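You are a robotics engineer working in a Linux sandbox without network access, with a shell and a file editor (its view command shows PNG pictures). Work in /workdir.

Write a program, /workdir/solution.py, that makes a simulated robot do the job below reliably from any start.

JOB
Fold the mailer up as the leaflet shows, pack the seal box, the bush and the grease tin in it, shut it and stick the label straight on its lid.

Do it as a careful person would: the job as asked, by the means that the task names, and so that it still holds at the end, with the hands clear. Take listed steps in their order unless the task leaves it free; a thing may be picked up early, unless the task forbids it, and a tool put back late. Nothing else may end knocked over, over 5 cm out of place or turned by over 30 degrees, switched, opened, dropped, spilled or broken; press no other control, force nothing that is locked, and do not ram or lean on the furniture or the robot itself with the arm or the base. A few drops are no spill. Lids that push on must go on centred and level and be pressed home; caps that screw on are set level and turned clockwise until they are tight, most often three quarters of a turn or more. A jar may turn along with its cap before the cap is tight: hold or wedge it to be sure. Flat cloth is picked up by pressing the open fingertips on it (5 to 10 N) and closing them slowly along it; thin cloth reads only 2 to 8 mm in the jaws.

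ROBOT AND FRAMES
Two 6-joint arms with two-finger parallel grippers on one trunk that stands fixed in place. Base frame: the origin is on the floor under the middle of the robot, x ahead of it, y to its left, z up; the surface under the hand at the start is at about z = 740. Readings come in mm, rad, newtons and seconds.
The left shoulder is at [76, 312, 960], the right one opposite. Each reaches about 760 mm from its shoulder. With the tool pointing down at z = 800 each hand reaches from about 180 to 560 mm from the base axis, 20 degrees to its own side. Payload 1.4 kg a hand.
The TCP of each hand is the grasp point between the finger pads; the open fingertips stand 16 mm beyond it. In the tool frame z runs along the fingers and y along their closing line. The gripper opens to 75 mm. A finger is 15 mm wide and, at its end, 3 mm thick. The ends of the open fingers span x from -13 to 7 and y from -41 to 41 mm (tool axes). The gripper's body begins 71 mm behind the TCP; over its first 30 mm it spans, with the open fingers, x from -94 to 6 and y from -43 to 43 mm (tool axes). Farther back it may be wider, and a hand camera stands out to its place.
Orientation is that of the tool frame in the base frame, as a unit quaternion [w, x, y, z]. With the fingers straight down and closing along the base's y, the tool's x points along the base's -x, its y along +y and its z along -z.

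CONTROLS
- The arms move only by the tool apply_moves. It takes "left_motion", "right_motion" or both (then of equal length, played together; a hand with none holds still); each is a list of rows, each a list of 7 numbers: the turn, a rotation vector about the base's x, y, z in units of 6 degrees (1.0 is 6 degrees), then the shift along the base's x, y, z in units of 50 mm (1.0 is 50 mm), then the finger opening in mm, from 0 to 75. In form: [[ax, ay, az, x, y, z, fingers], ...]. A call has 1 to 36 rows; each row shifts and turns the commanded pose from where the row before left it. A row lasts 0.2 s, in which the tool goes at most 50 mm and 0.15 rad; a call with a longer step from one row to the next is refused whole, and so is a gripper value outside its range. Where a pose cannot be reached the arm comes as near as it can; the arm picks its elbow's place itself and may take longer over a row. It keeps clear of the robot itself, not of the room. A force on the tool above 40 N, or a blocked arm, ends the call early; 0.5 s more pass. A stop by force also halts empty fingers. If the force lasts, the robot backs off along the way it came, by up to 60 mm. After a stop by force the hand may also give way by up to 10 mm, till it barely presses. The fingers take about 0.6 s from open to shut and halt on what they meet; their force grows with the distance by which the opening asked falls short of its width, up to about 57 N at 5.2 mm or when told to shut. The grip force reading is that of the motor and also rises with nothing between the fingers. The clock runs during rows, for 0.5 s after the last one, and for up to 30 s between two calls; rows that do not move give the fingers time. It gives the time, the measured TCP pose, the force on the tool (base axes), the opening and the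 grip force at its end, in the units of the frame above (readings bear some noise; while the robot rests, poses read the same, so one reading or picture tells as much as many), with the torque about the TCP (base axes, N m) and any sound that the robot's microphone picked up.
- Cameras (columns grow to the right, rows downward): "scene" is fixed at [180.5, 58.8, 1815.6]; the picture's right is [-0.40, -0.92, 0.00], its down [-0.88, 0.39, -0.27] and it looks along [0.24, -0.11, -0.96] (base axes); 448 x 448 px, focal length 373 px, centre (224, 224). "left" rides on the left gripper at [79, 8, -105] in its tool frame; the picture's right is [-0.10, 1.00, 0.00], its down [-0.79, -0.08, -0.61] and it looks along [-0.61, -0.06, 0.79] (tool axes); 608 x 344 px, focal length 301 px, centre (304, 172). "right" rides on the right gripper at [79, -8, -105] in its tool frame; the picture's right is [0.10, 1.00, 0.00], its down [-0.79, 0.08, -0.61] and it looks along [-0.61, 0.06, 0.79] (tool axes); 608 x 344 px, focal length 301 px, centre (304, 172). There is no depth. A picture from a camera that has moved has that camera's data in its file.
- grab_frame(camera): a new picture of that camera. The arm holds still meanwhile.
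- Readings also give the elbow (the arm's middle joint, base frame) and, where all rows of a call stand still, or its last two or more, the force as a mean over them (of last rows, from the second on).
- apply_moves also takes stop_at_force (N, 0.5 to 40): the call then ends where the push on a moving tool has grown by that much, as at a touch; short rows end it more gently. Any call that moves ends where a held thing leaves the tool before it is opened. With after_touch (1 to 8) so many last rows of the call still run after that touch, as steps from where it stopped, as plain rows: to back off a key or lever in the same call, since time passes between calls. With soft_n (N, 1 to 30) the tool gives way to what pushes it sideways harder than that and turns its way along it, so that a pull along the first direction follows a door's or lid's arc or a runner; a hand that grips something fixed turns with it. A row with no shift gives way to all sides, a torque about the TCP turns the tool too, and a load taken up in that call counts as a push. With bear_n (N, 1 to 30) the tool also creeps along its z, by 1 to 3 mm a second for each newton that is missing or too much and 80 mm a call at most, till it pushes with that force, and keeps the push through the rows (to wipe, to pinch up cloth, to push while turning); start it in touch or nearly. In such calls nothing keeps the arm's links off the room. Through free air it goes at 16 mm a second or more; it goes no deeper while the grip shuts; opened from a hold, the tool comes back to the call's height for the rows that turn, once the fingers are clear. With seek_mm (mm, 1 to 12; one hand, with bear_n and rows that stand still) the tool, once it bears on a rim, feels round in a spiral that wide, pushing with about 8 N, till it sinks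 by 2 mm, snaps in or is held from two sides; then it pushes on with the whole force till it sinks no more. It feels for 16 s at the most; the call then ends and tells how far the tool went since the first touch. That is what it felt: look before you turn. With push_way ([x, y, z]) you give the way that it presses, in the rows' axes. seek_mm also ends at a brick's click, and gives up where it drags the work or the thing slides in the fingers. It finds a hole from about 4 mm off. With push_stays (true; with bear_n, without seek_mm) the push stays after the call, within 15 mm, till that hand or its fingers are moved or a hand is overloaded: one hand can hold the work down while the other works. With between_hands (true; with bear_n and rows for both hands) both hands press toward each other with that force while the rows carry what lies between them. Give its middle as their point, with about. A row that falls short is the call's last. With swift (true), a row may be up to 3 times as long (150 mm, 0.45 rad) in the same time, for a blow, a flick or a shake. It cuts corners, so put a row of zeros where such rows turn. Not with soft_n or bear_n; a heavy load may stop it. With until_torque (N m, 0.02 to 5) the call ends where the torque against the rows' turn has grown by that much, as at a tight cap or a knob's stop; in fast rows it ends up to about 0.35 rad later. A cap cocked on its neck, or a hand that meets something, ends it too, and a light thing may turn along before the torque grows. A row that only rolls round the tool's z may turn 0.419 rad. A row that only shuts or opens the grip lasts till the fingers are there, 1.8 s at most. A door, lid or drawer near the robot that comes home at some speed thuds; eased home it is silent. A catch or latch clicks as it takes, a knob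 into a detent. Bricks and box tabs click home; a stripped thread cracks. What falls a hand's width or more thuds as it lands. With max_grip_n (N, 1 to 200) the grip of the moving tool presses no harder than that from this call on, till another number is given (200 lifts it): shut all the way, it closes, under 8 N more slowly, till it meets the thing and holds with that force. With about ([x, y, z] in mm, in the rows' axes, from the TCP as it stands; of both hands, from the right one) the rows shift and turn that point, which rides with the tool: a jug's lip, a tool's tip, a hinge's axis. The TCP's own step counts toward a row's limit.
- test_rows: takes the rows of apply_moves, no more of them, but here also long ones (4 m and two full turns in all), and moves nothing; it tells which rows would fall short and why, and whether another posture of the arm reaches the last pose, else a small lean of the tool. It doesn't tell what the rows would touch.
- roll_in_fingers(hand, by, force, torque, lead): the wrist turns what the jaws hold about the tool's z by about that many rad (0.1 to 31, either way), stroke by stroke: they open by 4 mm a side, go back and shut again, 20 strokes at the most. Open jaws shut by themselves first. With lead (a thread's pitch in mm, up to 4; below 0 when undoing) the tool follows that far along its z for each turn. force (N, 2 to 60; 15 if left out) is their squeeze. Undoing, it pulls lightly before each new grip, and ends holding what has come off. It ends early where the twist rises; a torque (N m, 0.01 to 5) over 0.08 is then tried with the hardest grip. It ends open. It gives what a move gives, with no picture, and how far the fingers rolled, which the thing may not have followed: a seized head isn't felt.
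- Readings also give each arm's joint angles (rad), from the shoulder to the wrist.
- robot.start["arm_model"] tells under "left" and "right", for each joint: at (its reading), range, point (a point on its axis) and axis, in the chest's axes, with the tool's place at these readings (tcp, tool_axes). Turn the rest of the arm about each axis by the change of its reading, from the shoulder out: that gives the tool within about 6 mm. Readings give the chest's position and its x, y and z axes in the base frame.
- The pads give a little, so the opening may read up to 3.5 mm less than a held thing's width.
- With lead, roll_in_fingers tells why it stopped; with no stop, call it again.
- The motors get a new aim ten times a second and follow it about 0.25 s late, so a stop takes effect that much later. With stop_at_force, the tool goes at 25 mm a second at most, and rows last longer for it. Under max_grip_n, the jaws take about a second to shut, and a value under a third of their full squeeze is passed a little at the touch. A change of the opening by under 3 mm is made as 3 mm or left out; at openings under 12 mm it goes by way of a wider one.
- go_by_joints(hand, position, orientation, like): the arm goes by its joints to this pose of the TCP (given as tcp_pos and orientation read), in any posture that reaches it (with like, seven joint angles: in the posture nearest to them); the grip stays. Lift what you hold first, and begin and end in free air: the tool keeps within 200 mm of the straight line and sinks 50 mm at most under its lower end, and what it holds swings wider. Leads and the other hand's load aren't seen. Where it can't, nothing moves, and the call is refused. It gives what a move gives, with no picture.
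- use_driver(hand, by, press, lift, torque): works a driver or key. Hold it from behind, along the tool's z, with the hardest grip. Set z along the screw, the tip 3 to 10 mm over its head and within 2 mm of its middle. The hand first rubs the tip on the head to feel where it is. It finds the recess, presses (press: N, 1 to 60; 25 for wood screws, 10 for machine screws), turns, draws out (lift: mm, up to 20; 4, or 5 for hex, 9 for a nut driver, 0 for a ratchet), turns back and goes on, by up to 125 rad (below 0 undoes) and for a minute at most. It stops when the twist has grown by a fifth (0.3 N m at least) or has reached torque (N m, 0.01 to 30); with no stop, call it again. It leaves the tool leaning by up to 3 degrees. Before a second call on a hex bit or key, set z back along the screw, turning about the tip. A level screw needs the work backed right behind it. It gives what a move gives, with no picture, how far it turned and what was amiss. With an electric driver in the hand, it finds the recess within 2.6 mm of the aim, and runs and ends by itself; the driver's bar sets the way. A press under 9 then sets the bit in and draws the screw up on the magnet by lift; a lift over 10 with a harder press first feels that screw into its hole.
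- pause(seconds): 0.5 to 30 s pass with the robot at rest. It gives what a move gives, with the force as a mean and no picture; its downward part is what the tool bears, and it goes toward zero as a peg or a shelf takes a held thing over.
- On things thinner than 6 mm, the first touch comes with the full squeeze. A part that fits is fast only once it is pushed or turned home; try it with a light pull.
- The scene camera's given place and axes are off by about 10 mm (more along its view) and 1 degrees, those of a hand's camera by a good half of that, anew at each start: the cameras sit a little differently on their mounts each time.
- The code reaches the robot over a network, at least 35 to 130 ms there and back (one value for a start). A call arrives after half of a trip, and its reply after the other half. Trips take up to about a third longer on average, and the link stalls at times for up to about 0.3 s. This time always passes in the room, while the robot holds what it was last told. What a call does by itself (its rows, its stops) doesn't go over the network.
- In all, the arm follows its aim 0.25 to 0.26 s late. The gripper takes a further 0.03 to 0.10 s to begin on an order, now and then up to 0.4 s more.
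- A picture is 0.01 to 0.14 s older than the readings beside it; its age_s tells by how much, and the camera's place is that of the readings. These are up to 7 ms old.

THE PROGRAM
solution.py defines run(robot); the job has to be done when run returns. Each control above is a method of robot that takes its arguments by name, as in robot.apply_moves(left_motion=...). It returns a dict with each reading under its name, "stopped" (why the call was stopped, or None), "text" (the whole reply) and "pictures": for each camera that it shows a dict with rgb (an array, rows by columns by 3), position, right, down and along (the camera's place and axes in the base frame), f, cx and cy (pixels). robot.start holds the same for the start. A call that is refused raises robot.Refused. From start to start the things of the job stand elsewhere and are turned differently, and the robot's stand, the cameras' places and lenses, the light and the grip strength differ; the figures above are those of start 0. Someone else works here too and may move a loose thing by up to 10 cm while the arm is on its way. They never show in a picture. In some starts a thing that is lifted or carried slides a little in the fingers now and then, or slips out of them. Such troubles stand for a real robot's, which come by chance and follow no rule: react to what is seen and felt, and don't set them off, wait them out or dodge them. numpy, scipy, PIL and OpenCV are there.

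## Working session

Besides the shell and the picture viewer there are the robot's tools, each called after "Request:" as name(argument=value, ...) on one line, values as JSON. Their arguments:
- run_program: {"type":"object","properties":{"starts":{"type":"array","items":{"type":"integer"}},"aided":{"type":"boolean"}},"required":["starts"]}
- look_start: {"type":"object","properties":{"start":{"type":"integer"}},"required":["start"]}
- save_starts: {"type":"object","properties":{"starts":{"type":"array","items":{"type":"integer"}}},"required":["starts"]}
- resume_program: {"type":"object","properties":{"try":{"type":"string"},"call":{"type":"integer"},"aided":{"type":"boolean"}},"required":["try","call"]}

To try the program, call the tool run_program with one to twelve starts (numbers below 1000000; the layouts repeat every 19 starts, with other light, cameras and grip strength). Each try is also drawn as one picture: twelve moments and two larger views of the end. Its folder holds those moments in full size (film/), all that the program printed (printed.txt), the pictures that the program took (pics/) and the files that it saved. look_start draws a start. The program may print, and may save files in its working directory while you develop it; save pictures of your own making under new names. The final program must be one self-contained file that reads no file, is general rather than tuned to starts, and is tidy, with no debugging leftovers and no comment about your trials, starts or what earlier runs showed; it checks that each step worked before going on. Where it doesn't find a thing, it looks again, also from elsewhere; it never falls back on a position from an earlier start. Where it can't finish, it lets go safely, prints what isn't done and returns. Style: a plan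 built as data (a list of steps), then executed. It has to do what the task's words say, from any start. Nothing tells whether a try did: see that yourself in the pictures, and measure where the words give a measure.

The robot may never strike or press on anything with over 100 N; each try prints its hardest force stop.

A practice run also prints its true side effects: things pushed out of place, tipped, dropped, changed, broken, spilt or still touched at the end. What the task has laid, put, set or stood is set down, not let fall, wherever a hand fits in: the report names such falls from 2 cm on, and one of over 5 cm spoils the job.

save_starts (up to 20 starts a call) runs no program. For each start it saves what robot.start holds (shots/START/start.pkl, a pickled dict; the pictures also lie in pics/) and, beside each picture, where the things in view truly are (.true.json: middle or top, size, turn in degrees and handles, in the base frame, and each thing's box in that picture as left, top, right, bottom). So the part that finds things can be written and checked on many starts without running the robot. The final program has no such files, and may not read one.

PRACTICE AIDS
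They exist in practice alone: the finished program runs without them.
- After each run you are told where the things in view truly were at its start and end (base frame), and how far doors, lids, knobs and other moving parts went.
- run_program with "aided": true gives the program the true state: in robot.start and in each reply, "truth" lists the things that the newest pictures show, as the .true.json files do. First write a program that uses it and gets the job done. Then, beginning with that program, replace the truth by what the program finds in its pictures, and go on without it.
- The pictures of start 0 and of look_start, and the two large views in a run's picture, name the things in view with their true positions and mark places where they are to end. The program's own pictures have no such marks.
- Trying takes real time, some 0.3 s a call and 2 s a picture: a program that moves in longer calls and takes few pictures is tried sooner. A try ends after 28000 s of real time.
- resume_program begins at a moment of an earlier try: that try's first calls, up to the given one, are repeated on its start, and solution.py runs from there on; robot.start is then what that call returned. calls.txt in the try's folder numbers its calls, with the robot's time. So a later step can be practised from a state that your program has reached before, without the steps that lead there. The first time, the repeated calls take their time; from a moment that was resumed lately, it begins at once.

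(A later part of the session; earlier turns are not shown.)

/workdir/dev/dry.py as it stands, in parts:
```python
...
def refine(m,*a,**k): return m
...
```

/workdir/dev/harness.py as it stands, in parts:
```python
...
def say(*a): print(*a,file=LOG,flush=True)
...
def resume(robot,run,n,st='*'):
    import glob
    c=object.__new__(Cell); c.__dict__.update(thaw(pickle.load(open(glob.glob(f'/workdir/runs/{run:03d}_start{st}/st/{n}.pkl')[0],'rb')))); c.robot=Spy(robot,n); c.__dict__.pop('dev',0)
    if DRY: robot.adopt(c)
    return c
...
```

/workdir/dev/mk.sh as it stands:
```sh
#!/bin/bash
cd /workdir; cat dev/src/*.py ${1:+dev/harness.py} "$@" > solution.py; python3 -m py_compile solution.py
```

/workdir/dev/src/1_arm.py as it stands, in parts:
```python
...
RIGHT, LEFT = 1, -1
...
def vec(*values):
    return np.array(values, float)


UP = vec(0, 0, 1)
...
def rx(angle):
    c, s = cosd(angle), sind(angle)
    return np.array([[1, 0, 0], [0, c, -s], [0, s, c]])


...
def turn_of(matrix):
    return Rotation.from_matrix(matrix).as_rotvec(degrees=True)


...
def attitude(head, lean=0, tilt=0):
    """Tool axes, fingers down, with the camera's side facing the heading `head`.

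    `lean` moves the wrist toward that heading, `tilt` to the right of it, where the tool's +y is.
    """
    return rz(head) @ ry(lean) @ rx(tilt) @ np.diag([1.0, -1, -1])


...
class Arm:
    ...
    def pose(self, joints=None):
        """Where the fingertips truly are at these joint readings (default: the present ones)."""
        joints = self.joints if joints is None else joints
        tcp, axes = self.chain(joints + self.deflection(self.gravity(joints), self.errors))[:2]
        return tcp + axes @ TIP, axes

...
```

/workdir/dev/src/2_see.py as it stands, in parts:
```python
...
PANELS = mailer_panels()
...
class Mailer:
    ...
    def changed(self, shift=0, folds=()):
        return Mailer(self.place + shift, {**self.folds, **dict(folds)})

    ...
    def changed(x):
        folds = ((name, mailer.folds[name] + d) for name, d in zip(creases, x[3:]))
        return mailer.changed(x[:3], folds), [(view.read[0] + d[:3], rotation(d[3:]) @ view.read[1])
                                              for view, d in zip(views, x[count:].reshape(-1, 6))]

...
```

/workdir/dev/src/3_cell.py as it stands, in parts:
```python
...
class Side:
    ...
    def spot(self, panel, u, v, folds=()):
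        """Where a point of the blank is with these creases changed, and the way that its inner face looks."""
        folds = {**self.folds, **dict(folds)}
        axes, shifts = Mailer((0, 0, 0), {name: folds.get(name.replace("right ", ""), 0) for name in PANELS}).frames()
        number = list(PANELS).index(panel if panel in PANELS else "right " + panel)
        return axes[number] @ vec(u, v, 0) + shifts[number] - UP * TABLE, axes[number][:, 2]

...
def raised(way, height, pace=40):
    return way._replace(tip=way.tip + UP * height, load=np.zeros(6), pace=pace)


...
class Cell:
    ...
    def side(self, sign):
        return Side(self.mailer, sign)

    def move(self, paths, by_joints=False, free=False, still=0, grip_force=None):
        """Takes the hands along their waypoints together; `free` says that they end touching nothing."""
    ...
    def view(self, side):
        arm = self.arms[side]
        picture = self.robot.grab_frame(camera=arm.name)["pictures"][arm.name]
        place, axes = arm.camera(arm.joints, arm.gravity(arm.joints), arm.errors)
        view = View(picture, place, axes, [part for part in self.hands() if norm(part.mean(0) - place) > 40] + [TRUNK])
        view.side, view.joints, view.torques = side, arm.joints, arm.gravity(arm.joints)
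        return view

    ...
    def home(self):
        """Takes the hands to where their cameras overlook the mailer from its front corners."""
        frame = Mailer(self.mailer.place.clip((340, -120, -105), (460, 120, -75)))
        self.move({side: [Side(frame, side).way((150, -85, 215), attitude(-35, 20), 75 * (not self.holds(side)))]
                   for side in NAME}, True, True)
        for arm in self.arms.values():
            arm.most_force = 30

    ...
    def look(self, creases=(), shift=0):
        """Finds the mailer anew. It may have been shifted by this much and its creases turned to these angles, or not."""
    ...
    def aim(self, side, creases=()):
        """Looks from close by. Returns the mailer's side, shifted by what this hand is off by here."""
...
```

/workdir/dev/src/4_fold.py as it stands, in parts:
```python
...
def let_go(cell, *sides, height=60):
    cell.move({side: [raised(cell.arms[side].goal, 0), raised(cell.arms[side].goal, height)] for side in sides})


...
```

```bash
cd /workdir; cat dev/src/2_see.py | sed -n 1,330p; cat dev/harness.py dev/x9.py dev/x10.py
```

```text
# ---------------------------------------------------------------- pictures

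def outward(project, points, tangents, normals):
    """Pixel positions of edge points and the unit normals there that point the way of `normals`."""
    pixels = project(points)
    across = unit((project(points + tangents) - pixels)[:, ::-1] * (1, -1))
    return pixels, across * np.sign(((project(points + normals) - pixels) * across).sum(1))[:, None]


def sample(image, pixels, order=1):
    return map_coordinates(image, [pixels[..., 1], pixels[..., 0]], order=order, cval=np.nan, output=float)


def find_edges(image, inside, pixels, normals, reach):
    """Seeks, within `reach` px along each normal, where `image` drops on leaving the mask `inside`.

    Returns the places and the drops as a share of the level within (nan where nothing is seen).
    """
    steps = np.arange(-reach - 3, reach + 3.1, 0.5)
    probes = pixels[:, None] + normals[:, None] * steps[:, None]
    level = sample(image, probes)
    drop = (level[:, 3:-9] - level[:, 9:-3]) / np.maximum(level[:, 1:-11], 20)
    drop *= sample(inside, probes[:, 1:-11], 0)
    merit = np.minimum(np.nan_to_num(drop), 1) + 0.05 * np.nan_to_num(drop) - 0.35 * np.abs(steps[6:-6]) / reach
    rows, best = np.arange(len(pixels))[:, None], merit.argmax(1)[:, None]
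    around = best + 6 + np.arange(-4, 4)
    slope = np.nan_to_num(level[rows, around] - level[rows, around + 1]).clip(0) + 1e-6
    offset = (slope * (steps[around] + 0.25)).sum(1) / slope.sum(1)
    return pixels + normals * offset[:, None], drop[rows, best][:, 0]


class View:
    """A picture, its camera's pose, and what the hands hide in it."""

    def __init__(self, picture, place, axes, hands):
        self.rgb, self.place, self.axes, self.read = picture["rgb"], place, axes, (place, axes)
        self.focal, self.centre = picture["f"], vec(picture["cx"], picture["cy"]) - 0.5
        self.hidden = np.zeros(self.rgb.shape[:2], np.uint8)
        for corners in hands:
            between = filled(corners, 5)
            ahead = between[(between - place) @ axes[:, 2] > 15]
            if len(ahead) > 2:
                cv2.fillConvexPoly(self.hidden, cv2.convexHull(self.project(ahead).astype(np.int32)), 1)
        self.hidden = cv2.dilate(self.hidden, np.ones((13, 13), np.uint8)) > 0

    def project(self, points, place=None, axes=None):
        local = (points - (self.place if place is None else place)) @ (self.axes if axes is None else axes)
        return local[..., :2] / np.maximum(local[..., 2:], 1) * self.focal + self.centre

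    def rays(self, pixels):
        return unit(np.c_[(pixels - self.centre) / self.focal, np.ones(len(pixels))] @ self.axes.T)

    def on_plane(self, pixels, height):
        rays = self.rays(np.asarray(pixels, float).reshape(-1, 2))
        return self.place + rays * ((height - self.place[2]) / np.minimum(rays[:, 2:], -1e-3))

    @cached_property
    def blueness(self):
        """How much blue exceeds red, and where the picture has the card's colour (nan if hidden)."""
        red, green, blue = np.moveaxis(self.rgb.astype(np.float32), 2, 0)
        excess = blue - red
        card = (excess > 0.2 * (blue + red) + 4) & (green - red > 0.2 * excess)
        return np.where(self.hidden, np.nan, excess), np.where(self.hidden, np.nan, card)

    @cached_property
    def votes(self):
        """1 where the picture has the card's colour, -1 where it has another, 0 where it is hidden."""
        return np.nan_to_num(2 * self.blueness[1] - 1).astype(np.int8)


# ---------------------------------------------------------------- the mailer

CARD, PIXELS_PER_POINT = 2.6, 25
Panel = namedtuple("Panel", "parent hinge out corners")


def mailer_panels():
    """The blank's panels: what each hangs on, a point of its crease, the way out from it, its outline."""
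    def both(half):
        return half + [(-u, v) for u, v in half[::-1]]

    def flip(corners, u_sign, v_sign=1):
        return [(u * u_sign, v * v_sign) for u, v in corners][::u_sign * v_sign]

    def strip(u0, half0, u1, half1):
        return [(u0, -half0), (u1, -half1), (u1, half1), (u0, half0)]

    ear = [(87.3, 57), (130, 57.5), (136.6, 61), (136.6, 94.8), (111.7, 109), (87.3, 110.6)]
    wing = [(80, 114.5), (86.8, 116.7), (98.5, 122), (109, 131.3), (119, 143.8), (129.1, 159.8),
            (129.2, 193.8), (80, 211.1)]
    tuck = [(74.8, 218.3), (74.8, 249.4), (72.8, 257.6), (68.5, 264.1), (62.5, 268.7), (54.1, 270.9)]
    panels = {
        "floor": Panel(None, (0, 54), (0, -1), both([(90.8, -54), (90.8, 54)])),
        "front wall": Panel("floor", (0, -54), (0, -1),
                            both([(4, -102), (9, -106), (11, -112.5), (87.3, -112.5), (87.3, -54)])),
        "back wall": Panel("floor", (0, 54), (0, 1), both([(87.3, 54), (87.3, 113)])),
        "lid": Panel("back wall", (0, 113), (0, 1), both([(80, 113), (80, 218.3)])),
        "tuck flap": Panel("lid", (0, 218.3), (0, 1), both(tuck)),
    }
    for s, side in NAME.items():
        for name, parent, u, corners in (
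                ("front ear", "front wall", 87.3, flip(ear, 1, -1)),
                ("back ear", "back wall", 87.3, ear),
                ("lid wing", "lid", 80, wing),
                ("outer wall", "floor", 90.8, strip(90.8, 55.3, 150, 55.3)),
                ("wall top", side + " outer wall", 150, strip(150, 51.3, 156.6, 51)),
                ("inner wall", side + " wall top", 156.6, strip(156.6, 51, 212.4, 48.2))):
            panels[f"{side} {name}"] = Panel(parent, (s * u, 0), (s, 0), flip(corners, s))
    return panels


PANELS = mailer_panels()
RASTER_ORIGIN = vec(220, 120)


def blank_raster():
    """The flat blank at 1 px per mm, each panel filled with its number."""
    raster = np.full((400, 440), -1, np.int16)
    for number, panel in enumerate(PANELS.values()):
        cv2.fillPoly(raster, [np.round(panel.corners + RASTER_ORIGIN).astype(np.int32)], number)
    return raster


def blank_borders():
    """Points along the panels' borders: panel number, place, outward normal, and whether it is a cut."""
    rows = []
    for number, panel in enumerate(PANELS.values()):
        corners = np.array(panel.corners, float)
        for a, b in zip(corners, np.roll(corners, -1, 0)):
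            along = unit(b - a)
            normal = vec(along[1], -along[0])
            for distance in np.arange(2.5, norm(b - a) - 2.4, 3.5):
                point = a + along * distance
                column, line = np.round(point + 1.6 * normal + RASTER_ORIGIN).astype(int)
                rows.append((number, *point, 0, *normal, 0, RASTER[line, column] < 0))
    rows = np.array(rows)
    return rows[:, 0].astype(int), rows[:, 1:4], rows[:, 4:7], rows[:, 7] > 0


RASTER = blank_raster()
BORDER_PANEL, BORDER_POINT, BORDER_NORMAL, BORDER_CUT = blank_borders()
OUTLINES = [np.pad(vec(*panel.corners), ((0, 0), (0, 1))) for panel in PANELS.values()]


def rolled_in(side):
    """The creases that a rolled side wall holds fast, with their angles."""
    angles = {"outer wall": 90, "wall top": 82, "inner wall": 98, "front ear": 90, "back ear": 90}
    return {f"{NAME[side]} {name}": angle for name, angle in angles.items()}


class Mailer:
    """The mailer's place on the table (x, y, turn) and the angle of each crease; the floor's is its tilt backward."""

    def __init__(self, place, folds=None):
        self.place = vec(*place)
        self.folds = dict(folds or dict.fromkeys(PANELS, 0.0))

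    def changed(self, shift=0, folds=()):
        return Mailer(self.place + shift, {**self.folds, **dict(folds)})

    @property
    def origin(self):
        return vec(*self.place[:2], TABLE)

    @property
    def axes(self):
        return rz(self.place[2])

    @property
    def walled(self):
        """The sides whose walls are rolled in."""
        return [side for side in NAME if all(abs(self.folds[name] - angle) < 25 for name, angle in rolled_in(side).items())]

    def frames(self):
        """For each panel, the turn and shift that take its middle sheet from the blank to the room."""
        frames = {None: (self.axes, self.origin + UP * CARD / 2)}
        for name, panel in PANELS.items():
            axes, shift = frames[panel.parent]
            (out_u, out_v), hinge = panel.out, vec(*panel.hinge, 0)
            fold = ry(-out_u * self.folds[name]) if out_u else rx(out_v * self.folds[name])
            frames[name] = axes @ fold, shift + axes @ (hinge - fold @ hinge)
        return (np.array([frames[name][k] for name in PANELS]) for k in (0, 1))

    def points(self, numbers, flat):
        axes, shifts = self.frames()
        return np.einsum("nij,nj->ni", axes[numbers], flat) + shifts[numbers]

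    def surface(self, spacing, without=()):
        """Points spread over the panels."""
        lines, columns = np.nonzero(~np.isin(RASTER[::spacing, ::spacing], (-1, *without)))
        flat = np.c_[np.c_[columns, lines] * spacing - RASTER_ORIGIN, np.zeros(len(lines))]
        return self.points(RASTER[lines * spacing, columns * spacing], flat)

    def depth(self, eye, rays):
        """How far each ray goes before it meets a panel."""
        axes, shifts = self.frames()
        eyes, local = np.einsum("pji,pj->pi", axes, eye - shifts), rays @ axes
        reach = -eyes[:, None, 2] / np.where(np.abs(local[..., 2]) < 1e-6, 1e-6, local[..., 2])
        spot = eyes[:, None, :2] + local[..., :2] * reach[..., None] + RASTER_ORIGIN
        spot = np.round(spot.clip(0, (439, 399))).astype(int)
        met = (RASTER[spot[..., 1], spot[..., 0]] == np.arange(len(PANELS))[:, None]) & (reach > 0)
        return np.where(met, reach, np.inf).min(0)

    def edges(self, view, only=slice(None)):
        """The border points at which this view should show the card's colour end.

        Returns their panels, their places on the blank, their pixels and the outward normals there.
        """
        numbers, flat, cut = BORDER_PANEL[only], BORDER_POINT[only], BORDER_CUT[only]
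        axes = next(self.frames())[numbers]
        faces = axes[:, :, 2]
        normals = np.einsum("nij,nj->ni", axes, BORDER_NORMAL[only])
        toward = view.place - self.points(numbers, flat)
        distance, facing = norm(toward), (unit(toward) * faces).sum(1)
        flat = flat + np.outer(np.sign(facing), UP * CARD / 2)
        points = self.points(numbers, flat)
        pixels, across = outward(view.project, points, np.cross(faces, normals), normals)
        seen = self.depth(view.place, unit(points - normals - view.place)) > distance - 3 - 3 / (abs(facing) + 0.01)
        alone = np.isinf(self.depth(view.place, view.rays(pixels + across * (2 + 3 * view.focal / distance)[:, None])))
        rim = cut & ((unit(toward) * normals).sum(1) * CARD * view.focal / distance > 1.2)
        keep = seen & (alone | rim) & (abs(facing) > 0.15) & (toward @ view.axes[:, 2] < -30)
        return numbers[keep], flat[keep], pixels[keep], across[keep]


def match_edges(mailer, view, reach, only=slice(None)):
    """Pairs the mailer's borders with edges in a view; also tells how many were looked for."""
    numbers, flat, pixels, across = mailer.edges(view, only)
    found, drop = find_edges(*view.blueness, pixels, across, reach)
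    good = np.nan_to_num(drop) > 0.55
    return (numbers[good], flat[good], found[good], across[good]), int(np.isfinite(drop).sum())


def support(mailer, views, reach=2, only=slice(None)):
    """How many border points show an edge where they should, and how many could."""
    matches = [match_edges(mailer, view, reach, only) for view in views]
    return vec(sum(len(match[0]) for match, _ in matches), sum(count for _, count in matches))


def cover(mailer, views):
    """How many pixels of the card's colour the mailer covers in the views, less how many others."""
    outlines, total = [flat @ axes.T + shift for flat, axes, shift in zip(OUTLINES, *mailer.frames())], 0
    for view in views:
        mask = np.zeros(view.hidden.shape, np.uint8)
        for outline in outlines:
            cv2.fillPoly(mask, [(8 * view.project(outline)).astype(np.int32)], 1, shift=3)
        total += cv2.mean(view.votes, mask)[0] * cv2.countNonZero(mask)
    return total


def search_place(mailer, views, span):
    """The place within `span` (x, y, turn) at which most of the mailer lies on the card's colour."""
    body = (mailer.surface(12) - mailer.origin) @ mailer.axes
    maps = [np.pad(np.minimum(view.votes, 2 * view.votes), 1) for view in views]
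    place = mailer.place
    for scale in (1, 0.2):
        dx, dy, turns = (np.linspace(-s, s, n) * scale for s, n in zip(span, (21, 21, 13)))
        shifts, scores = block(dx + place[0], dy + place[1], (TABLE,)), 0
        points = np.array([body @ rz(place[2] + turn).T + shifts[:, None] for turn in turns], np.float32)
        for view, merit in zip(views, maps):
            spot = (view.project(points) + 1.5).clip(0, np.array(merit.shape[::-1]) - 1).astype(int)
            scores = scores + merit[spot[..., 1], spot[..., 0]].sum(-1)
        turn, shift = np.unravel_index(np.argmax(scores), scores.shape)
        place = vec(*shifts[shift, :2], place[2] + turns[turn])
    return Mailer(place, mailer.folds)


def refine(mailer, views, creases, reaches, give=0.2):
    """Fits the mailer's place, these creases and small errors of the cameras to the edges in the views.

    `give` is the weight, in px per mm, that keeps the place where it was. The views take their new poses.
    """
    count = 3 + len(creases)
    weights = np.r_[np.full(3, give), np.full(len(creases), 0.3), np.tile((1, 1, 1, 4, 4, 4), len(views))]

    def changed(x):
        folds = ((name, mailer.folds[name] + d) for name, d in zip(creases, x[3:]))
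        return mailer.changed(x[:3], folds), [(view.read[0] + d[:3], rotation(d[3:]) @ view.read[1])
                                              for view, d in zip(views, x[count:].reshape(-1, 6))]

    x = np.concatenate([np.zeros(count)] + [np.r_[view.place - view.read[0], turn_of(view.axes @ view.read[1].T)]
                                            for view in views])
    fitted = mailer
    for reach in reaches:
        matches = [match_edges(fitted, view, reach)[0] for view in views]
        scale = max(reach / 4, 0.8)

        def misfit(x):
            trial, poses = changed(x)
            gaps = np.concatenate([((view.project(trial.points(numbers, flat), *pose) - found) * across).sum(1)
                                   for view, pose, (numbers, flat, found, across) in zip(views, poses, matches)])
            return np.r_[np.sign(gaps) * np.sqrt(np.log1p((gaps / scale) ** 2)) * min(scale, 1), x * weights]

        x = least_squares(misfit, x, max_nfev=8).x
        fitted, poses = changed(x)
        for view, pose in zip(views, poses):
            view.place, view.axes = pose
    return fitted


def carried_by(*creases):
    """The numbers of the panels that turn with these creases."""
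    family = list(creases)
    for name, panel in PANELS.items():
        family += [name] * (panel.parent in family)
    return [list(PANELS).index(name) for name in family]


def surprise(mailer, guess):
    """What it counts against a mailer that its creases are not as guessed, in border points."""
    return 2 * sum(np.log1p(((angle - guess.folds[name]) / 6) ** 2) for name, angle in mailer.folds.items())


def climb(guess, views, ranges):
    """Shifts a guess and turns its creases, in ever smaller steps, for as long as it covers the card better."""
    def merit(trial):
        return cover(trial, views) / PIXELS_PER_POINT - surprise(trial, guess)

    best, mailer = merit(guess), guess
    for size, creases in ((16, ()), (8, ()), (4, ()), (4, ranges), (2, ranges), (1, ranges)):
        moves = [(sign * size * shift, (), 0) for shift in np.diag((1, 1, 0.4)) for sign in (1, -1)]
        moves += [(0, [name], 1.5 * sign * size) for name in creases for sign in (1, -1)]
        before = None
        while best != before:
            before = best
            for shift, names, turn in moves:
                trial = mailer.changed(shift, {name: np.clip(mailer.folds[name] + turn, *ranges[name]) for name in names})
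                best, mailer = max((best, mailer), (merit(trial), trial), key=lambda entry: entry[0])
    return mailer


# ---- dev harness
import os,sys,pickle,time
np.set_printoptions(precision=1,suppress=True,linewidth=200)
DRY='fake.py' in sys.argv[0]
LOG=open('log.txt','a') if os.path.exists('.link') else sys.stdout
def say(*a): print(*a,file=LOG,flush=True)
def short(n): return ''.join(w[0] for w in n.split())
class Spy:
    def __init__(s,robot,n=0): s.robot=robot; s.n=n; s.start=robot.start; s.Refused=robot.Refused; s.truth={}; s.last=robot.start
    def recent(s): return {k:t for k,t in s.truth.items() if s.n-t['n']<3}
    def __getattr__(s,k):
        def f(**kw):
            r=getattr(s.robot,k)(**kw); s.n+=1
            s.fresh={t['name']:dict(t,n=s.n) for t in r.get('truth') or []}; s.truth.update(s.fresh)
            if k!='grab_frame': s.last=r
            ex=[l for l in r.get('text','').split('\n') if l and not l.startswith(('left_','right_','t:','chest','left joints allow','right joints allow','stops so far'))]
            if ex and k!='grab_frame': say('  !!',s.n,str(ex)[:230])
            return r
        return f
_view,_scene=Cell.view,Cell.scene_view
def keep(cell,v,tag):
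    if os.path.exists('.link'):
        os.makedirs('v',exist_ok=True); n=cell.robot.n
        pickle.dump(dict(v=dict(v.__dict__,rgb=None,hidden=np.packbits(v.hidden)),tag=tag,m=(cell.mailer.place,cell.mailer.folds),truth=cell.robot.fresh),open(f'v/{n:03d}.pkl','wb')); cv2.imwrite(f'v/{n:03d}_{tag}.png',v.rgb[...,::-1])
    return v
Cell.view=lambda c,s:keep(c,_view(c,s),NAME[s]); Cell.scene_view=lambda c:keep(c,_scene(c),'scene')
def freeze(o):
    if isinstance(o,Way): return ('Way',tuple(o))
    if type(o).__name__ in('Arm','Mailer','Table','View','Needs'): return ('obj',type(o).__name__,freeze(o.__dict__))
    if isinstance(o,dict): return {k:freeze(v) for k,v in o.items()}
    if isinstance(o,(list,tuple)): return ('seq',[freeze(v) for v in o])
    return o
def thaw(o):
    if isinstance(o,tuple):
        if o[0]=='Way': return Way(*o[1])
        if o[0]=='seq': return [thaw(v) for v in o[1]]
        x=object.__new__(globals()[o[1]]); x.__dict__.update(thaw(o[2])); return x
    return {k:thaw(v) for k,v in o.items()} if isinstance(o,dict) else o
def save(cell,tag=''):
    os.makedirs('st',exist_ok=True); pickle.dump(freeze({k:v for k,v in cell.__dict__.items() if k!='robot'}),open(f'st/{cell.robot.n}.pkl','wb')); cell.__dict__.pop('dev',0)
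    say(f'== call {cell.robot.n} t={cell.robot.last["t"]:.0f}',tag)
def resume(robot,run,n,st='*'):
    import glob
    c=object.__new__(Cell); c.__dict__.update(thaw(pickle.load(open(glob.glob(f'/workdir/runs/{run:03d}_start{st}/st/{n}.pkl')[0],'rb')))); c.robot=Spy(robot,n); c.__dict__.pop('dev',0)
    if DRY: robot.adopt(c)
    return c
def now(cell,*names):
    T=cell.robot.fresh; return {short(k[7:]):round(t['now']) for k,t in T.items() if 'now' in t and (k[7:] in names if names else abs(t['now'])>1.5)}
def show(cell,side,tag=''):
    a=cell.arms[side]; M=cell.mailer.axes.T; t,R=a.pose()
    say('  ',cell.robot.n,tag,a.name[0],'at',(M@(a.goal.tip-cell.mailer.origin)).round().astype(int),'err',M@(t-a.goal.tip),'F',M@a.force,'cmd',M@a.goal.load[:3],'w',round(a.width),now(cell))
def compare(cell):
    m=cell.robot.truth.get('mailer')
    if m: say('  ',cell.robot.n,'pose',cell.mailer.place,'-truth',cell.mailer.place-(*m['centre'][:2],m['yaw']),{short(k):(round(a),round(cell.robot.recent().get('mailer '+k,{}).get('now',-99))) for k,a in cell.mailer.folds.items() if abs(a)>3 or abs(cell.robot.recent().get('mailer '+k,{}).get('now',0))>3})

_look=Cell.look
def sync(cell):
    if DRY: return
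    cell.scene_view(); T=cell.robot.recent(); m=T['mailer']; p=vec(*m['centre'][:2],m['yaw'])
    if not hasattr(cell,'off'): cell.off=cell.mailer.place-p
    cell.mailer=Mailer(p+cell.off,{k:T.get('mailer '+k,{}).get('now',a) for k,a in cell.mailer.folds.items()})
    say('  ',cell.robot.n,'at',p,{short(k):round(a) for k,a in cell.mailer.folds.items() if abs(a)>1.5})
def truth_look(cell,ranges=None,span=None):
    cell.home()
    if DRY: cell.mailer=cell.mailer.changed(folds={k:(a+b)/2 for k,(a,b) in (ranges or {}).items()}); return cell.mailer.folds
    for s in NAME: cell.view(s)
    sync(cell); return cell.mailer.folds
def stepwise(cell,side,ways,n,tag=''):
    for k in range(0,len(ways),n): _move(cell,{side:ways[k:k+n]}); show(cell,side,tag)
_move=_plain=Cell.move
TRACE=[0]; SNAP=[0]
def traced(cell,paths,*a,**k):
    if DRY and os.environ.get('FAST'): return _plain(cell,paths,*a,**k)
    if DRY: return _move(cell,paths,*a,**k)
    if TRACE[0] and len(paths)==1 and len(list(paths.values())[0])>8:
        (s,w),=paths.items(); return stepwise(cell,s,w,TRACE[0])
    _move(cell,paths,*a,**k)
    if TRACE[0]:
        for s in paths:
            if cell.arms[s].goal.load.any():
                show(cell,s)
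                if SNAP[0]: cell.view(s)
Cell.move=traced

_aim=Cell.aim
def loud_aim(cell,side,*a):
    if DRY: return cell.side(side)
    f=_aim(cell,side,*a); say('   aim',NAME[side][0],cell.mailer.axes.T@(f.origin-cell.mailer.origin),turn_of(f.turn@cell.side(side).turn.T)[2].round(1)); return f
Cell.aim=loud_aim

def both_look(cell,ranges=None,span=(30,30,10)):
    if DRY: return truth_look(cell,ranges)
    f=_look(cell,ranges,span); cell.scene_view(); compare(cell); return f

def guard(f):
    def run(robot):
        try: f(robot)
        except Exception:
            if DRY: raise
            import traceback; say(*traceback.format_exc().split('\n')[-4:])
    return run
Cell.look=both_look

def rng(a,b,d): return (d,d) if DRY else (a,b)
def peek(c,s,tag=''): c.view(s); show(c,s,tag)
def tl(c,tag,**dry):
    names={short(k):k for k in PANELS}
    f=truth_look(c,{names[k]:(v,v) for k,v in dry.items()}); save(c,tag); return {short(k):v for k,v in f.items()}
def where(c,s,tag=''):
    c.view(s); m=c.robot.fresh.get('mailer')
    if m: p=vec(*m['centre'][:2],m['yaw'])+getattr(c,'off',0)-c.mailer.place; say('  ',c.robot.n,tag,'shift',(c.mailer.axes.T@np.r_[p[:2],0])[:2],round(p[2]),'z',m['centre'][2],'tilt',m['tilt'],now(c,*[k for k in PANELS if 'wall' in k]))
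WHERE=[0]
def traced2(cell,paths,*a,**k):
    traced(cell,paths,*a,**k)
    if WHERE[0] and not DRY: where(cell,WHERE[0],''.join(NAME[s][0] for s in paths))
Cell.move=traced2

_send=Cell.send
def noted_send(c,motions,options):
    try: return _send(c,motions,options)
    finally:
        if not DRY:
            f=sys._getframe(1); who=[]
            while f and len(who)<2:
                if f.f_code.co_name not in('move','play','traced','traced2','traced3','stepwise'): who.append(f'{f.f_code.co_name}:{f.f_lineno-f.f_code.co_firstlineno}')
                f=f.f_back
            M=c.mailer.axes.T; r=c.robot.last; I=lambda v:' '.join(f'{x:.0f}' for x in v)
            with open('trace.txt','a') as o:
                for s,a in c.arms.items():
                    t=a.pose()[0]; load=getattr(a,'lastload',np.zeros(6))
                    if a.name+'_motion' in motions or load.any():
                        o.write(f"{c.robot.n} {'<'.join(who)} {a.name[0].upper() if a.name+'_motion' in motions else a.name[0]} at {I(M@(t-c.mailer.origin))} err {I(M@(t-a.pose(a.aim)[0]))} cmd {I(M@load[:3])} F {I(-M@a.force)} w {a.width:.0f} g {r[a.name+'_grasp_force']:.0f}\n".replace('-0 ','0 '))
Cell.send=noted_send
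_row=Arm.row
def noted_row(a,j,g,load): a.lastload=load; return _row(a,j,g,load)
Arm.row=noted_row

def watch(c,names,sides=(RIGHT,)):
    mv=Cell.move
    def traced3(cell,paths,*a,**k):
        mv(cell,paths,*a,**k); T={}
        for s in sides: cell.view(s); T.update(cell.robot.fresh)
        m=T.get('mailer'); s=list(paths)[0]; ar=cell.arms[s]
        say(cell.robot.n,NAME[s][0],(cell.mailer.axes.T@(ar.pose()[0]-cell.mailer.origin)).round().astype(int),'w',round(ar.width),*[f"{short(k)}={T['mailer '+k]['now']:.0f}" for k in names if 'mailer '+k in T],m and (m['centre'],m['yaw'],m['tilt']))
    Cell.move=traced3
CELL=[None]; TRUST=[0]
def judged_look(cell,ranges=(),shift=0):
    if DRY:
        cell.home(); cell.move({side: [cell.abreast(side)] for side in NAME}, True, True); cell.clicked=True; cell.mailer=cell.mailer.changed(shift+np.random.randn(3)*(2,2,.7),{k:np.float64(a) for k,a in {**cell.mailer.folds,**dict(ranges)}.items()}); return
    _look(cell,ranges,shift); cell.scene_view(); T=cell.robot.recent(); m=T.get('mailer'); M=cell.mailer
    if not m: return
    p=vec(*m['centre'][:2],m['yaw']); e=M.place-p-cell.off-np.r_[np.cross(UP*np.radians(cell.off[2]),np.r_[p[:2]-cell.p0[:2],0])[:2],0]
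    tf={k:T['mailer '+k]['now'] for k in M.folds if 'mailer '+k in T}
    bad={k:a for k,a in tf.items() if abs(a-M.folds[k])>(14 if k[-3:]in('ear','top') or 'inner' in k else 8)}; far=norm(e[:2])>9 or abs(e[2])>3
    say('  ',cell.robot.n,'at',p.astype(int),'err',e,'share',round(SHARE[0],2),' '.join(f'{short(k)}={tf.get(k,-99):.0f}/{M.folds[k]:.0f}' for k in M.folds if k in bad or k in(ranges or{}) or abs(tf.get(k,0)-cell.seen.get(k,0))>6 and k in tf),'BAD'*bool(bad or far))
    cell.seen.update(tf)
    if TRUST[0]: cell.mailer=M.changed(-e*far,bad)
Cell.look=judged_look
SHARE=[0]; _track=track
def track(*a): r=_track(*a); SHARE[0]=r[1]; return r
STEP=[None]; _attempt=attempt
def attempt(c,steps):
    STEP[0]=steps[0]; r=_attempt(c,steps); save(c,steps[0].title+' '+('ok' if r else 'FAILED')); return r
_mr=make_room
def make_room(c,steps):
    a=_mr(c,steps); say('  ',c.robot.n,'go',a[:1],[int(n.rooms(c,c.mailer.place[None])[0]) for n in c.needs[steps[0].title]]); return a
_slide=slide
def slide(c,p): say('  ',c.robot.n,'slide',c.mailer.place.round(),p); _slide(c,p)
_ma=move_aside
def move_aside(c,k): p=c.parts[k]; _ma(c,k); say('  ',c.robot.n,'aside',k,p.round(),c.parts[k])
_cal=calibrate
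def calibrate(c,k):
    CELL[0]=c; v=_cal(c,k); m=c.robot.truth.get('mailer'); c.seen={}
    if m: c.p0=vec(*m['centre'][:2],m['yaw']); c.off=c.mailer.place-c.p0; say('off',c.off)
    return v
_re=rehearse
def rehearse(c,p): _re(c,p); save(c,'ready')
def print(*a,**k): __import__('builtins').print(*a,**dict(k,file=LOG,flush=True))
_run=run
@guard
def run(robot): _run(Spy(robot))
_T=Trouble.__init__
def _ti(s,*a):
    _T(s,*a); import inspect; say('   raised in',[f'{f.function}:{f.lineno}' for f in inspect.stack()[1:7] if f.function not in('traced','traced2','_move')])
Trouble.__init__=_ti
@guard
def run(robot):
    c=resume(robot,74,424,6); c.home(); watch(c,['front wall','back wall']+list(rolled_in(RIGHT)),(RIGHT,LEFT))
    roll_side(c,RIGHT)
```

```bash
cd /workdir; sed -n 1,75p dev/src/2_things.py; cat dev/dry.py; cat dev/dryall.sh
```

```text
# ---------------------------------------------------------------- the parts, the label and the table

# A part: the test for its colour, the height and size of what has that colour, its width in the jaws,
# and its place in the mailer with the hand's lean there.
Part = namedtuple("Part", "colour height size width force place lean")
PARTS = {
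    "seal box": Part(lambda warm, yellow: (warm < -0.05) & (yellow < -0.16), 17, (59, 28), 46, 8, (34, -3), 31),
    "grease tin": Part(lambda warm, yellow: (warm < -0.2) & (yellow > 0.2), 15, (48, 47), 47, 13, (-35, 16), 39),
    "bush": Part(lambda warm, yellow: (warm > 0.05) & (yellow > 0.55), 7.5, (37, 33), 26, 15, (-14, -24), 20),
}
LABEL_SIZE, FEEDER_HEIGHT = (90, 70), 75
MAP_CORNER, MAP_SIZE = vec(100, -700), (750, 1400)


def chroma(view):
    """The picture's log ratios of red to green and of green to blue."""
    logs = np.log(cv2.GaussianBlur(view.rgb.astype(np.float32), (0, 0), 0.6) + 8)
    return logs[..., 0] - logs[..., 1], logs[..., 1] - logs[..., 2]


def wood(view):
    warm, yellow = chroma(view)
    return (warm > 0.02) & (warm < 0.3) & (yellow > 0.11) & (yellow < 0.5)


def from_above(view, image, height):
    """An image of this view laid on a level plane, at 1 px per mm with x to the right; nan where it is not seen."""
    lens = np.array([[view.focal, 0, view.centre[0]], [0, view.focal, view.centre[1]], [0, 0, 1]])
    plane = np.c_[np.eye(3)[:, :2], vec(*MAP_CORNER, TABLE + height) - view.place]
    steep = view.rays(np.indices(image.shape)[::-1].reshape(2, -1).T)[:, 2].reshape(image.shape) < -0.3
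    return cv2.warpPerspective(np.where(steep & ~view.hidden, image, np.nan).astype(np.float32), lens @ view.axes.T @ plane,
                               MAP_SIZE, flags=cv2.INTER_LINEAR | cv2.WARP_INVERSE_MAP, borderValue=np.nan)


def disc(size):
    return cv2.getStructuringElement(cv2.MORPH_ELLIPSE, (size, size))


def opened(mask, size):
    return cv2.morphologyEx(mask.astype(np.uint8), cv2.MORPH_OPEN, disc(size))


def patches(plan, size):
    """The wholly seen patches of a mask from above, holes filled and spurs cut off: middle, heading and sides."""
    def outlines(mask):
        found = cv2.findContours(mask, cv2.RETR_LIST, cv2.CHAIN_APPROX_NONE)[0]
        return [outline for outline in found if 0.3 < -cv2.contourArea(outline, True) / np.prod(size) < 2]

    mask = cv2.morphologyEx((plan > 0.5).astype(np.uint8), cv2.MORPH_CLOSE, disc(5))
    mask = cv2.drawContours(np.zeros_like(mask), outlines(mask), -1, 1, cv2.FILLED)
    mask = opened(mask, size[1] // 7 * 2 + 1)
    unseen = cv2.dilate(np.isnan(plan).astype(np.uint8), disc(5))
    for outline in outlines(mask):
        if unseen[outline[:, 0, 1], outline[:, 0, 0]].mean() < 0.05:
            _, sides, angle = cv2.minAreaRect(outline)
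            moments = cv2.moments(cv2.convexHull(outline))
            yield (MAP_CORNER + vec(moments["m10"], moments["m01"]) / moments["m00"],
                   angle + 90 * (sides[1] > sides[0]), vec(max(sides), min(sides)) + 0.5)


def ring(middle, radius):
    angles = np.arange(0, 360, 10)
    return middle[:2] + radius * np.c_[cosd(angles), sind(angles)]


def spot_part(name, views):
    """Where a part lies, by the view that shows it best: x, y and the heading of its long side; None if none does."""
    part, found = PARTS[name], []
    for view in views:
        ground = from_above(view, wood(view) | (view.blueness[1] == 1), part.height)
        for middle, heading, sides in patches(from_above(view, part.colour(*chroma(view)), part.height), part.size):
            around = sample(ground, ring(middle, part.size[0] / 2 + 20) - MAP_CORNER, 0)
            misfit, sight = np.abs(sides / part.size - 1).max(), np.r_[middle, TABLE] - view.place
def search_place(m,*a):
    t=FAKE.tr['mailer']; return Mailer((*t['centre'][:2],t['yaw']))
def locate_camera(m,v): return np.eye(6)
def locate_fingers(a,v): return np.zeros((0,3)),np.zeros((0,2)),np.zeros((0,2))
from scipy.spatial import ConvexHull
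def _inside(parts,P,m=0):
    d=np.full(len(P),1e9)
    for part in parts:
        E=ConvexHull(part).equations; d=np.minimum(d,(P@E[:,:3].T+E[:,3]).max(1))
    return d
def _dense(parts): return np.concatenate([(p[:,None]+(p-p[:,None])*k).reshape(-1,3) for p in parts for k in(0,.25,.5)])
def tube(a,b,r):
    d=unit(b-a); x=unit(np.cross(d,(.3,.5,.8))); y=np.cross(d,x); return np.array([e+r*(x*cosd(k)+y*sind(k)) for e in(a,b) for k in range(0,360,60)])
def links(arm,q):
    _,R,P,D=arm.chain(q); o=D[4]*np.sign(D[4]@(P[4]-P[2])+1e-9) if 0 else D[4]
    return [tube(P[4]-30*o,P[4]+88*o,32),tube(P[3],P[4],36),tube(P[2]+(P[3]-P[2])*.2,P[3],36)]
_mv=_move
def _move(cell,paths,by_joints=False,*a,**k):
    import inspect
    who=[f for f in inspect.stack() if f.function not in('_move','traced','<module>')][:2]; who='/'.join(f'{f.function}:{f.lineno}' for f in who)
    S={s:cell.arms[s].sample(w,by_joints) for s,w in paths.items()}; n=max(map(len,S.values())); surf=cell.mailer.surface(6); lab=RASTER[::6,::6][RASTER[::6,::6]>=0]; names=list(PANELS); out={}
    def note(k,v,lim,i):
        if v<lim and v<out.get(k,(1e9,))[0]: out[k]=(round(float(v),2 if 'joint' in k else None),f'{i+1}/{n}')
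    for i in range(n):
        H={}
        for s,a_ in cell.arms.items():
            q,g,_=S[s][min(i,len(S[s])-1)] if s in S else (a_.aim,a_.goal.grip,0); t,R=a_.pose(q); H[s]=[p@R.T+t for p in hand_parts(g)]+links(a_,q)
            if s not in S: continue
            h=NAME[s][0]; m=np.minimum(q-JOINT_RANGE[:,0],JOINT_RANGE[:,1]-q); note(f'{h} joint{m.argmin()}',m.min(),.06,i); P=_dense(H[s])
            note(h+' table',P[:,2].min()-TABLE,-1.5,i); note(h+' slab',np.maximum(P[:,0]-150,np.maximum(P[:,2]-893,840-P[:,2])).min(),12,i)
            for tag,parts,lim in(('finger',H[s][:4],-1),('body',H[s][4:],6)):
                d=_inside(parts,surf); note(f'{h} {tag} {short(names[lab[d.argmin()]])}',d.min(),lim,i)
        PN=['f+t','f+r','f-t','f-r','body','wrist','cam','motor','link','fore']
        d=[(_inside([p],_dense(H[-g])).min(),NAME[g][0]+PN[k]) for g in NAME for k,p in enumerate(H[g])]; note('hands '+min(d)[1],min(d)[0],15,i)
    if out: print('  ',who,out)
    _mv(cell,paths,by_joints,*a,**k)
def _cg(cell,side,name): cell.arms[side].width=PARTS[name].width-1; return True
Cell.grips=_cg
def _pl(k): t=FAKE.tr[k]; return vec(*t['centre'][:2],t['yaw'])
def spot_label(v,*a): return _pl('label')
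def spot_part(k,v):
    c=CELL[0]
    return _pl(k) if c.table is None else c.parts.get(k,c.mailer.place)
def refine(m,*a,**k): return m
def fit_label(*a): return np.zeros(3),1
def fit_errors(*a): return 0
def _tinit(s,views,loose,label):
    import glob
    s.shape=np.array([150,280,60]); solid=np.zeros(s.shape,bool); p=_pl('label'); e,f=ROOM[FAKE.i%19]; s.edge=vec(0,e); my=_pl('mailer')[1]
    solid[:11,50:231,20:32]=True; solid[s.cells(block(np.arange(-62,63,3),np.arange(-25,100,3),np.arange(0,76,5))@rz(p[2]).T+(*p[:2],TABLE))]=True
    solid[s.cells(feeder_points(p,-45))]=True; X,Y,Z=np.indices(s.shape)*5; solid|=(Z<np.maximum(77,1.5*(X+100-f)))&(X+100>f)&(abs(Y-700-my)<260)
    s.gaps=(distance_transform_edt(~solid)*5).clip(0,99).astype('u1')
Table.__init__=_tinit
ROOM=pickle.load(open('/workdir/dev/room.pkl','rb'))
#!/bin/bash
cd /workdir; echo "$@" | tr ' ' '\n' | xargs -P2 -I{} sh -c 'python3 dev/fake.py {} > tmp/dry/{}.txt 2>&1'
for i in "$@"; do echo "$i slides $(grep -c ' slide \[' tmp/dry/$i.txt) aside $(grep -c ' aside ' tmp/dry/$i.txt) $(grep '==' tmp/dry/$i.txt | tail -1) rooms $(grep ' go [(]' tmp/dry/$i.txt | python3 -c "
import sys,re
print(*[max(eval(l[l.rindex('['):])) for l in sys.stdin])")"; grep -v -e '==' -e ' go (' -e ' slide \[' -e ' aside ' -e '^--' -e 'dry ok' tmp/dry/$i.txt | cut -c1-${W:-200} | head -${N:-6}; done
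```

```bash
cd /workdir; cat > dev/x10.py <<'EOF'
def probe(cell, side, force=18, dv=0, roll=0):
    frame, axes = cell.side(side), rx(roll)@attitude(180, -46)
    def presser(share, push=0):
        tops = [frame.spot(f"{end} ear", 126, 100.8 * sign, {f"{end} wall": 91 * share + frame.folds[f"{end} wall"] * (1 - share)})[0]
                for end, sign in (("front", -1), ("back", 1))]
        return np.mean(tops, 0) + vec(-13, dv, 5), tops[1][1] - tops[0][1] - 4, -UP * push
    def way(share, push=0):
        point, grip, force = presser(share, push)
        return frame.way(point, axes, np.clip(grip - max(0, presser(0)[1] - 75), 12, 75), force=force, pace=6)
    def log(tag,see=False):
        T={}; vs=[]
        for s in (side,-side)[:1+see]: vs.append(cell.view(s)); T.update(cell.robot.fresh)
        a=cell.arms[side]; est=''
        g=lambda k:T.get('mailer '+k,{}).get('now',-99)
        if see:
            m=refine(cell.mailer.changed(folds={'front wall':86,'back wall':86}),vs,['front wall','back wall','lid']+[k for k in PANELS if k.endswith('ear')],(12,6,3)); est=f"seen {m.folds['front wall']:.1f} {m.folds['back wall']:.1f}"
        say(cell.robot.n,tag,(frame.turn.T@(a.pose()[0]-frame.origin)),'roll',turn_of(frame.turn.T@a.pose()[1]@(axes*(1,side,1)).T)[0].round(1),'w',round(a.width,1),f"fw {g('front wall'):.1f} bw {g('back wall'):.1f}",est)
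    cell.move({side: [raised(way(0), 70), raised(way(0), 25, 20)]}, True, True, still=1)
    frame = cell.aim(side); say('believed',round(frame.folds['front wall']),round(frame.folds['back wall'])); log('above')
    cell.move({side: [raised(way(0), 12, 10), way(0), way(0, force)]}); log('landed')
    cell.move({side: [way(s,force) for s in np.linspace(0,.7,6)]}); log(.7)
    for s in np.arange(.77,1.2,.07):
        cell.move({side:[way(s,force)]}); log(round(s,2),.8<s<1.1)
    let_go(cell,side); cell.look({'front wall':65,'back wall':65})
@guard
def run(robot):
    c=resume(robot,74,424,6); c.home()
    probe(c,LEFT); c.home(); probe(c,LEFT,18,3); c.home(); probe(c,RIGHT)
EOF
dev/mk.sh dev/x10.py
```

```text
(no output)
```

Request:
resume_program(try="runs/074_start6", call=424, aided=true)

```text
start 6: the program ran to its end; ended at 992 s after 103 calls; force stops 0; side effects: none; picture: runs/079_start6/film.png
truly, at the start (base frame, mm): mailer middle [253.0, -95.0, 741.0], turned -60.0 degrees; seal box middle [448.0, 298.0, 748.0], turned 79.0 degrees; mailer inside top [257.0, -93.0, 743.0], turned -60.0 degrees; bush middle [199.0, 301.0, 749.0], turned -67.0 degrees; grease tin middle [327.0, 217.0, 749.0], turned -26.0 degrees; label middle [356.0, -367.0, 815.0], turned -59.0 degrees; mailer back wall middle [326.0, -53.0, 741.0], turned to -0.0 degrees (shut 90.0, open 0.0); mailer right back ear middle [380.0, -151.0, 741.0], turned to 0.0 degrees (shut 90.0, open 0.0); mailer right outer wall middle [313.0, -199.0, 741.0], turned to -0.0 degrees (shut 90.0, open 0.0); mailer right wall top middle [329.0, -228.0, 741.0], turned to 0.0 degrees (shut 90.0, open 0.0); mailer front wall middle [181.0, -136.0, 741.0], turned to 0.0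 degrees (shut 90.0, open 0.0); mailer right front ear middle [237.0, -232.0, 741.0], turned to -0.0 degrees (shut 90.0, open 0.0); mailer right inner wall middle [345.0, -256.0, 741.0], turned to 0.0 degrees (shut 90.0, open 0.0); mailer right lid wing middle [447.0, -100.0, 741.0], turned to 0.0 degrees (shut 90.0, open 0.0); mailer lid middle [397.0, -13.0, 741.0], turned to -0.0 degrees (shut 90.0, open 0.0); mailer left back ear middle [270.0, 43.0, 741.0], turned to 0.0 degrees (shut 90.0, open 0.0)
truly, at the end (base frame, mm): mailer middle [435.0, 163.0, 741.0], turned -93.0 degrees; seal box middle [577.0, 321.0, 748.0], turned 23.0 degrees; mailer inside top [439.0, 163.0, 743.0], turned -93.0 degrees; bush middle [199.0, 301.0, 749.0], turned -67.0 degrees; grease tin middle [305.0, 485.0, 749.0], turned -42.0 degrees; label middle [356.0, -367.0, 815.0], turned -59.0 degrees; mailer left lid wing middle [514.0, 260.0, 852.0], turned to -0.0 degrees (shut 90.0, open 0.0); mailer right lid wing middle [499.0, 59.0, 852.0], turned to 11.3 degrees (shut 90.0, open 0.0); mailer left front ear middle [399.0, 250.0, 776.0], turned to 95.8 degrees (shut 90.0, open 0.0); mailer tuck flap middle [522.0, 159.0, 928.0], turned to -0.0 degrees (shut 90.0, open 0.0); mailer right inner wall middle [426.0, -20.0, 763.0], turned to -1.5 degrees (shut 90.0, open 0.0); mailer left back ear middle [475.0, 246.0, 773.0], turned to 96.5 degrees (shut 90.0, open 0.0); mailer lid middle [508.0, 159.0, 851.0], turned to 0.0 degrees (shut 90.0, open 0.0); mailer right wall top middle [427.0, 11.0, 754.0], turned to 5.8 degrees (shut 90.0, open 0.0); mailer left outer wall middle [441.0, 284.0, 742.0], turned to 0.0 degrees (shut 90.0, open 0.0); mailer right back ear middle [466.0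, 75.0, 773.0], turned to 92.7 degrees (shut 90.0, open 0.0)
truly, parts that move: mailer back wall turns from 90 (shut) to 0 (open) degrees: -0 at the start, -0 to 92.6 on the way, 79.9 at the end; mailer right back ear turns from 90 (shut) to 0 (open) degrees: 0 at the start, 0 to 92.7 on the way, 92.7 at the end; mailer right outer wall turns from 90 (shut) to 0 (open) degrees: -0 at the start, -0 to 49.6 on the way, 11.2 at the end; mailer right wall top turns from 90 (shut) to 0 (open) degrees: 0 at the start, 0 to 8.9 on the way, 5.8 at the end; mailer front wall turns from 90 (shut) to 0 (open) degrees: 0 at the start, 0 to 92.6 on the way, 71.5 at the end; mailer right front ear turns from 90 (shut) to 0 (open) degrees: -0 at the start, -0 to 93.9 on the way, 93.8 at the end; mailer right inner wall turns from 90 (shut) to 0 (open) degrees: 0 at the start, -1.6 to 1.4 on the way, -1.5 at the end; mailer right lid wing turns from 90 (shut) to 0 (open) degrees: 0 at the start, 0 to 11.3 on the way, 11.3 at the end
```

```bash
cd /workdir; cut -c1-170 runs/079_start6/log.txt
```

```text
   aim l [-1.5  1.5 -0.7] -0.3
believed 72 68
428 above [68.3 -0.6 89.1] roll 0.3 w 63.0 fw 71.7 bw 68.2 
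430 landed [72.6 -2.9 54. ] roll -1.8 w 62.5 fw 69.2 bw 73.4 
432 0.7 [71.1 -2.7 48.7] roll -1.8 w 35.3 fw 83.9 bw 79.5 
434 0.77 [71.1 -3.  48.2] roll -1.8 w 33.6 fw 84.9 bw 80.1 
437 0.84 [71.1 -2.8 47. ] roll -1.7 w 29.6 fw 87.3 bw 81.6 seen 86.5 82.4
440 0.91 [70.9 -2.7 47.1] roll -1.7 w 29.6 fw 87.3 bw 81.6 seen 86.4 82.4
443 0.98 [70.5 -2.7 45.6] roll -1.6 w 25.5 fw 89.8 bw 83.1 seen 88.9 83.8
446 1.05 [70.2 -2.7 45.5] roll -1.5 w 25.5 fw 89.9 bw 83.1 seen 89.0 83.9
448 1.12 [71.6 -2.6 43.9] roll -1.3 w 21.0 fw 92.6 bw 85.0 
450 1.19 [71.3 -2.5 43.5] roll -1.2 w 21.0 fw 92.6 bw 85.0 
   458 pose [418.7 132.6 -82.4] -truth [-11.3  13.6   1.6] {'fw': (72, -99), 'bw': (80, -99), 'rfe': (94, 94), 'rbe': (92, 93), 'rlw': (12, 11), 'row': (49, 49), 'rwt': (
   aim l [-1.5  0.5 -4.8] 0.5
believed 72 80
462 above [69.4 -1.5 89.4] roll -0.2 w 54.1 fw 71.7 bw 82.3 
464 landed [70.5  1.5 55.6] roll 0.2 w 53.4 fw 75.8 bw 82.2 
466 0.7 [69.8  2.4 51.1] roll 0.2 w 32.8 fw 85.5 bw 92.6 
468 0.77 [69.9  2.3 51.3] roll 0.2 w 32.8 fw 85.5 bw 92.6 
471 0.84 [70.6  2.4 50. ] roll 0.6 w 29.5 fw 86.0 bw 92.6 seen 85.1 92.2
474 0.91 [70.6  3.2 49.3] roll 0.8 w 26.3 fw 84.5 bw 92.6 seen 83.4 92.5
477 0.98 [70.6  3.1 49.4] roll 0.8 w 26.3 fw 84.5 bw 92.6 seen 83.2 92.5
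480 1.05 [71.2  4.1 48.7] roll 1.2 w 23.1 fw 82.7 bw 92.6 seen 82.6 91.4
482 1.12 [71.2  4.  48.7] roll 1.1 w 23.1 fw 82.7 bw 92.6 
484 1.19 [70.7  4.8 48.2] roll 1.3 w 20.1 fw 71.7 bw 92.6 
   492 pose [418.3 132.4 -82.5] -truth [-11.7  13.4   1.5] {'fw': (72, -99), 'bw': (82, -99), 'rfe': (94, 94), 'rbe': (92, 93), 'rlw': (12, 11), 'row': (49, 49), 'rwt': (
   aim r [ 3.9  2.4 -0.1] -0.6
believed 72 82
496 above [67.5 -6.3 87.7] roll 0.3 w 49.8 fw 71.7 bw 82.0 
498 landed [ 91.2 -26.7   7.7] roll -5.2 w 49.5 fw 71.6 bw 80.3 
500 0.7 [ 91.  -21.8   6.4] roll -4.8 w 31.8 fw 71.6 bw 80.0 
502 0.77 [ 91.  -21.8   6.5] roll -4.7 w 31.8 fw 71.6 bw 80.0 
505 0.84 [ 90.9 -20.5   6.4] roll -4.5 w 28.5 fw 71.6 bw 80.0 seen 84.6 86.9
508 0.91 [ 90.9 -20.5   6.3] roll -4.5 w 28.5 fw 71.6 bw 80.0 seen 85.3 87.5
511 0.98 [ 90.8 -19.6   6. ] roll -4.1 w 25.2 fw 71.5 bw 80.0 seen 84.2 86.2
514 1.05 [ 91.  -19.4   5.9] roll -4.2 w 25.1 fw 71.5 bw 80.0 seen 84.5 85.8
516 1.12 [ 90.6 -18.4   5.8] roll -4.3 w 21.8 fw 71.5 bw 79.9 
518 1.19 [ 90.8 -18.2   5.7] roll -4.2 w 21.8 fw 71.5 bw 79.9 
   527 pose [422.9 175.9 -91.5] -truth [-12.1  12.9   1.5] {'fw': (72, -99), 'bw': (80, -99), 'rfe': (95, -99), 'rbe': (93, 93), 'rlw': (12, 11), 'row': (31, -99), 'rwt':
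```

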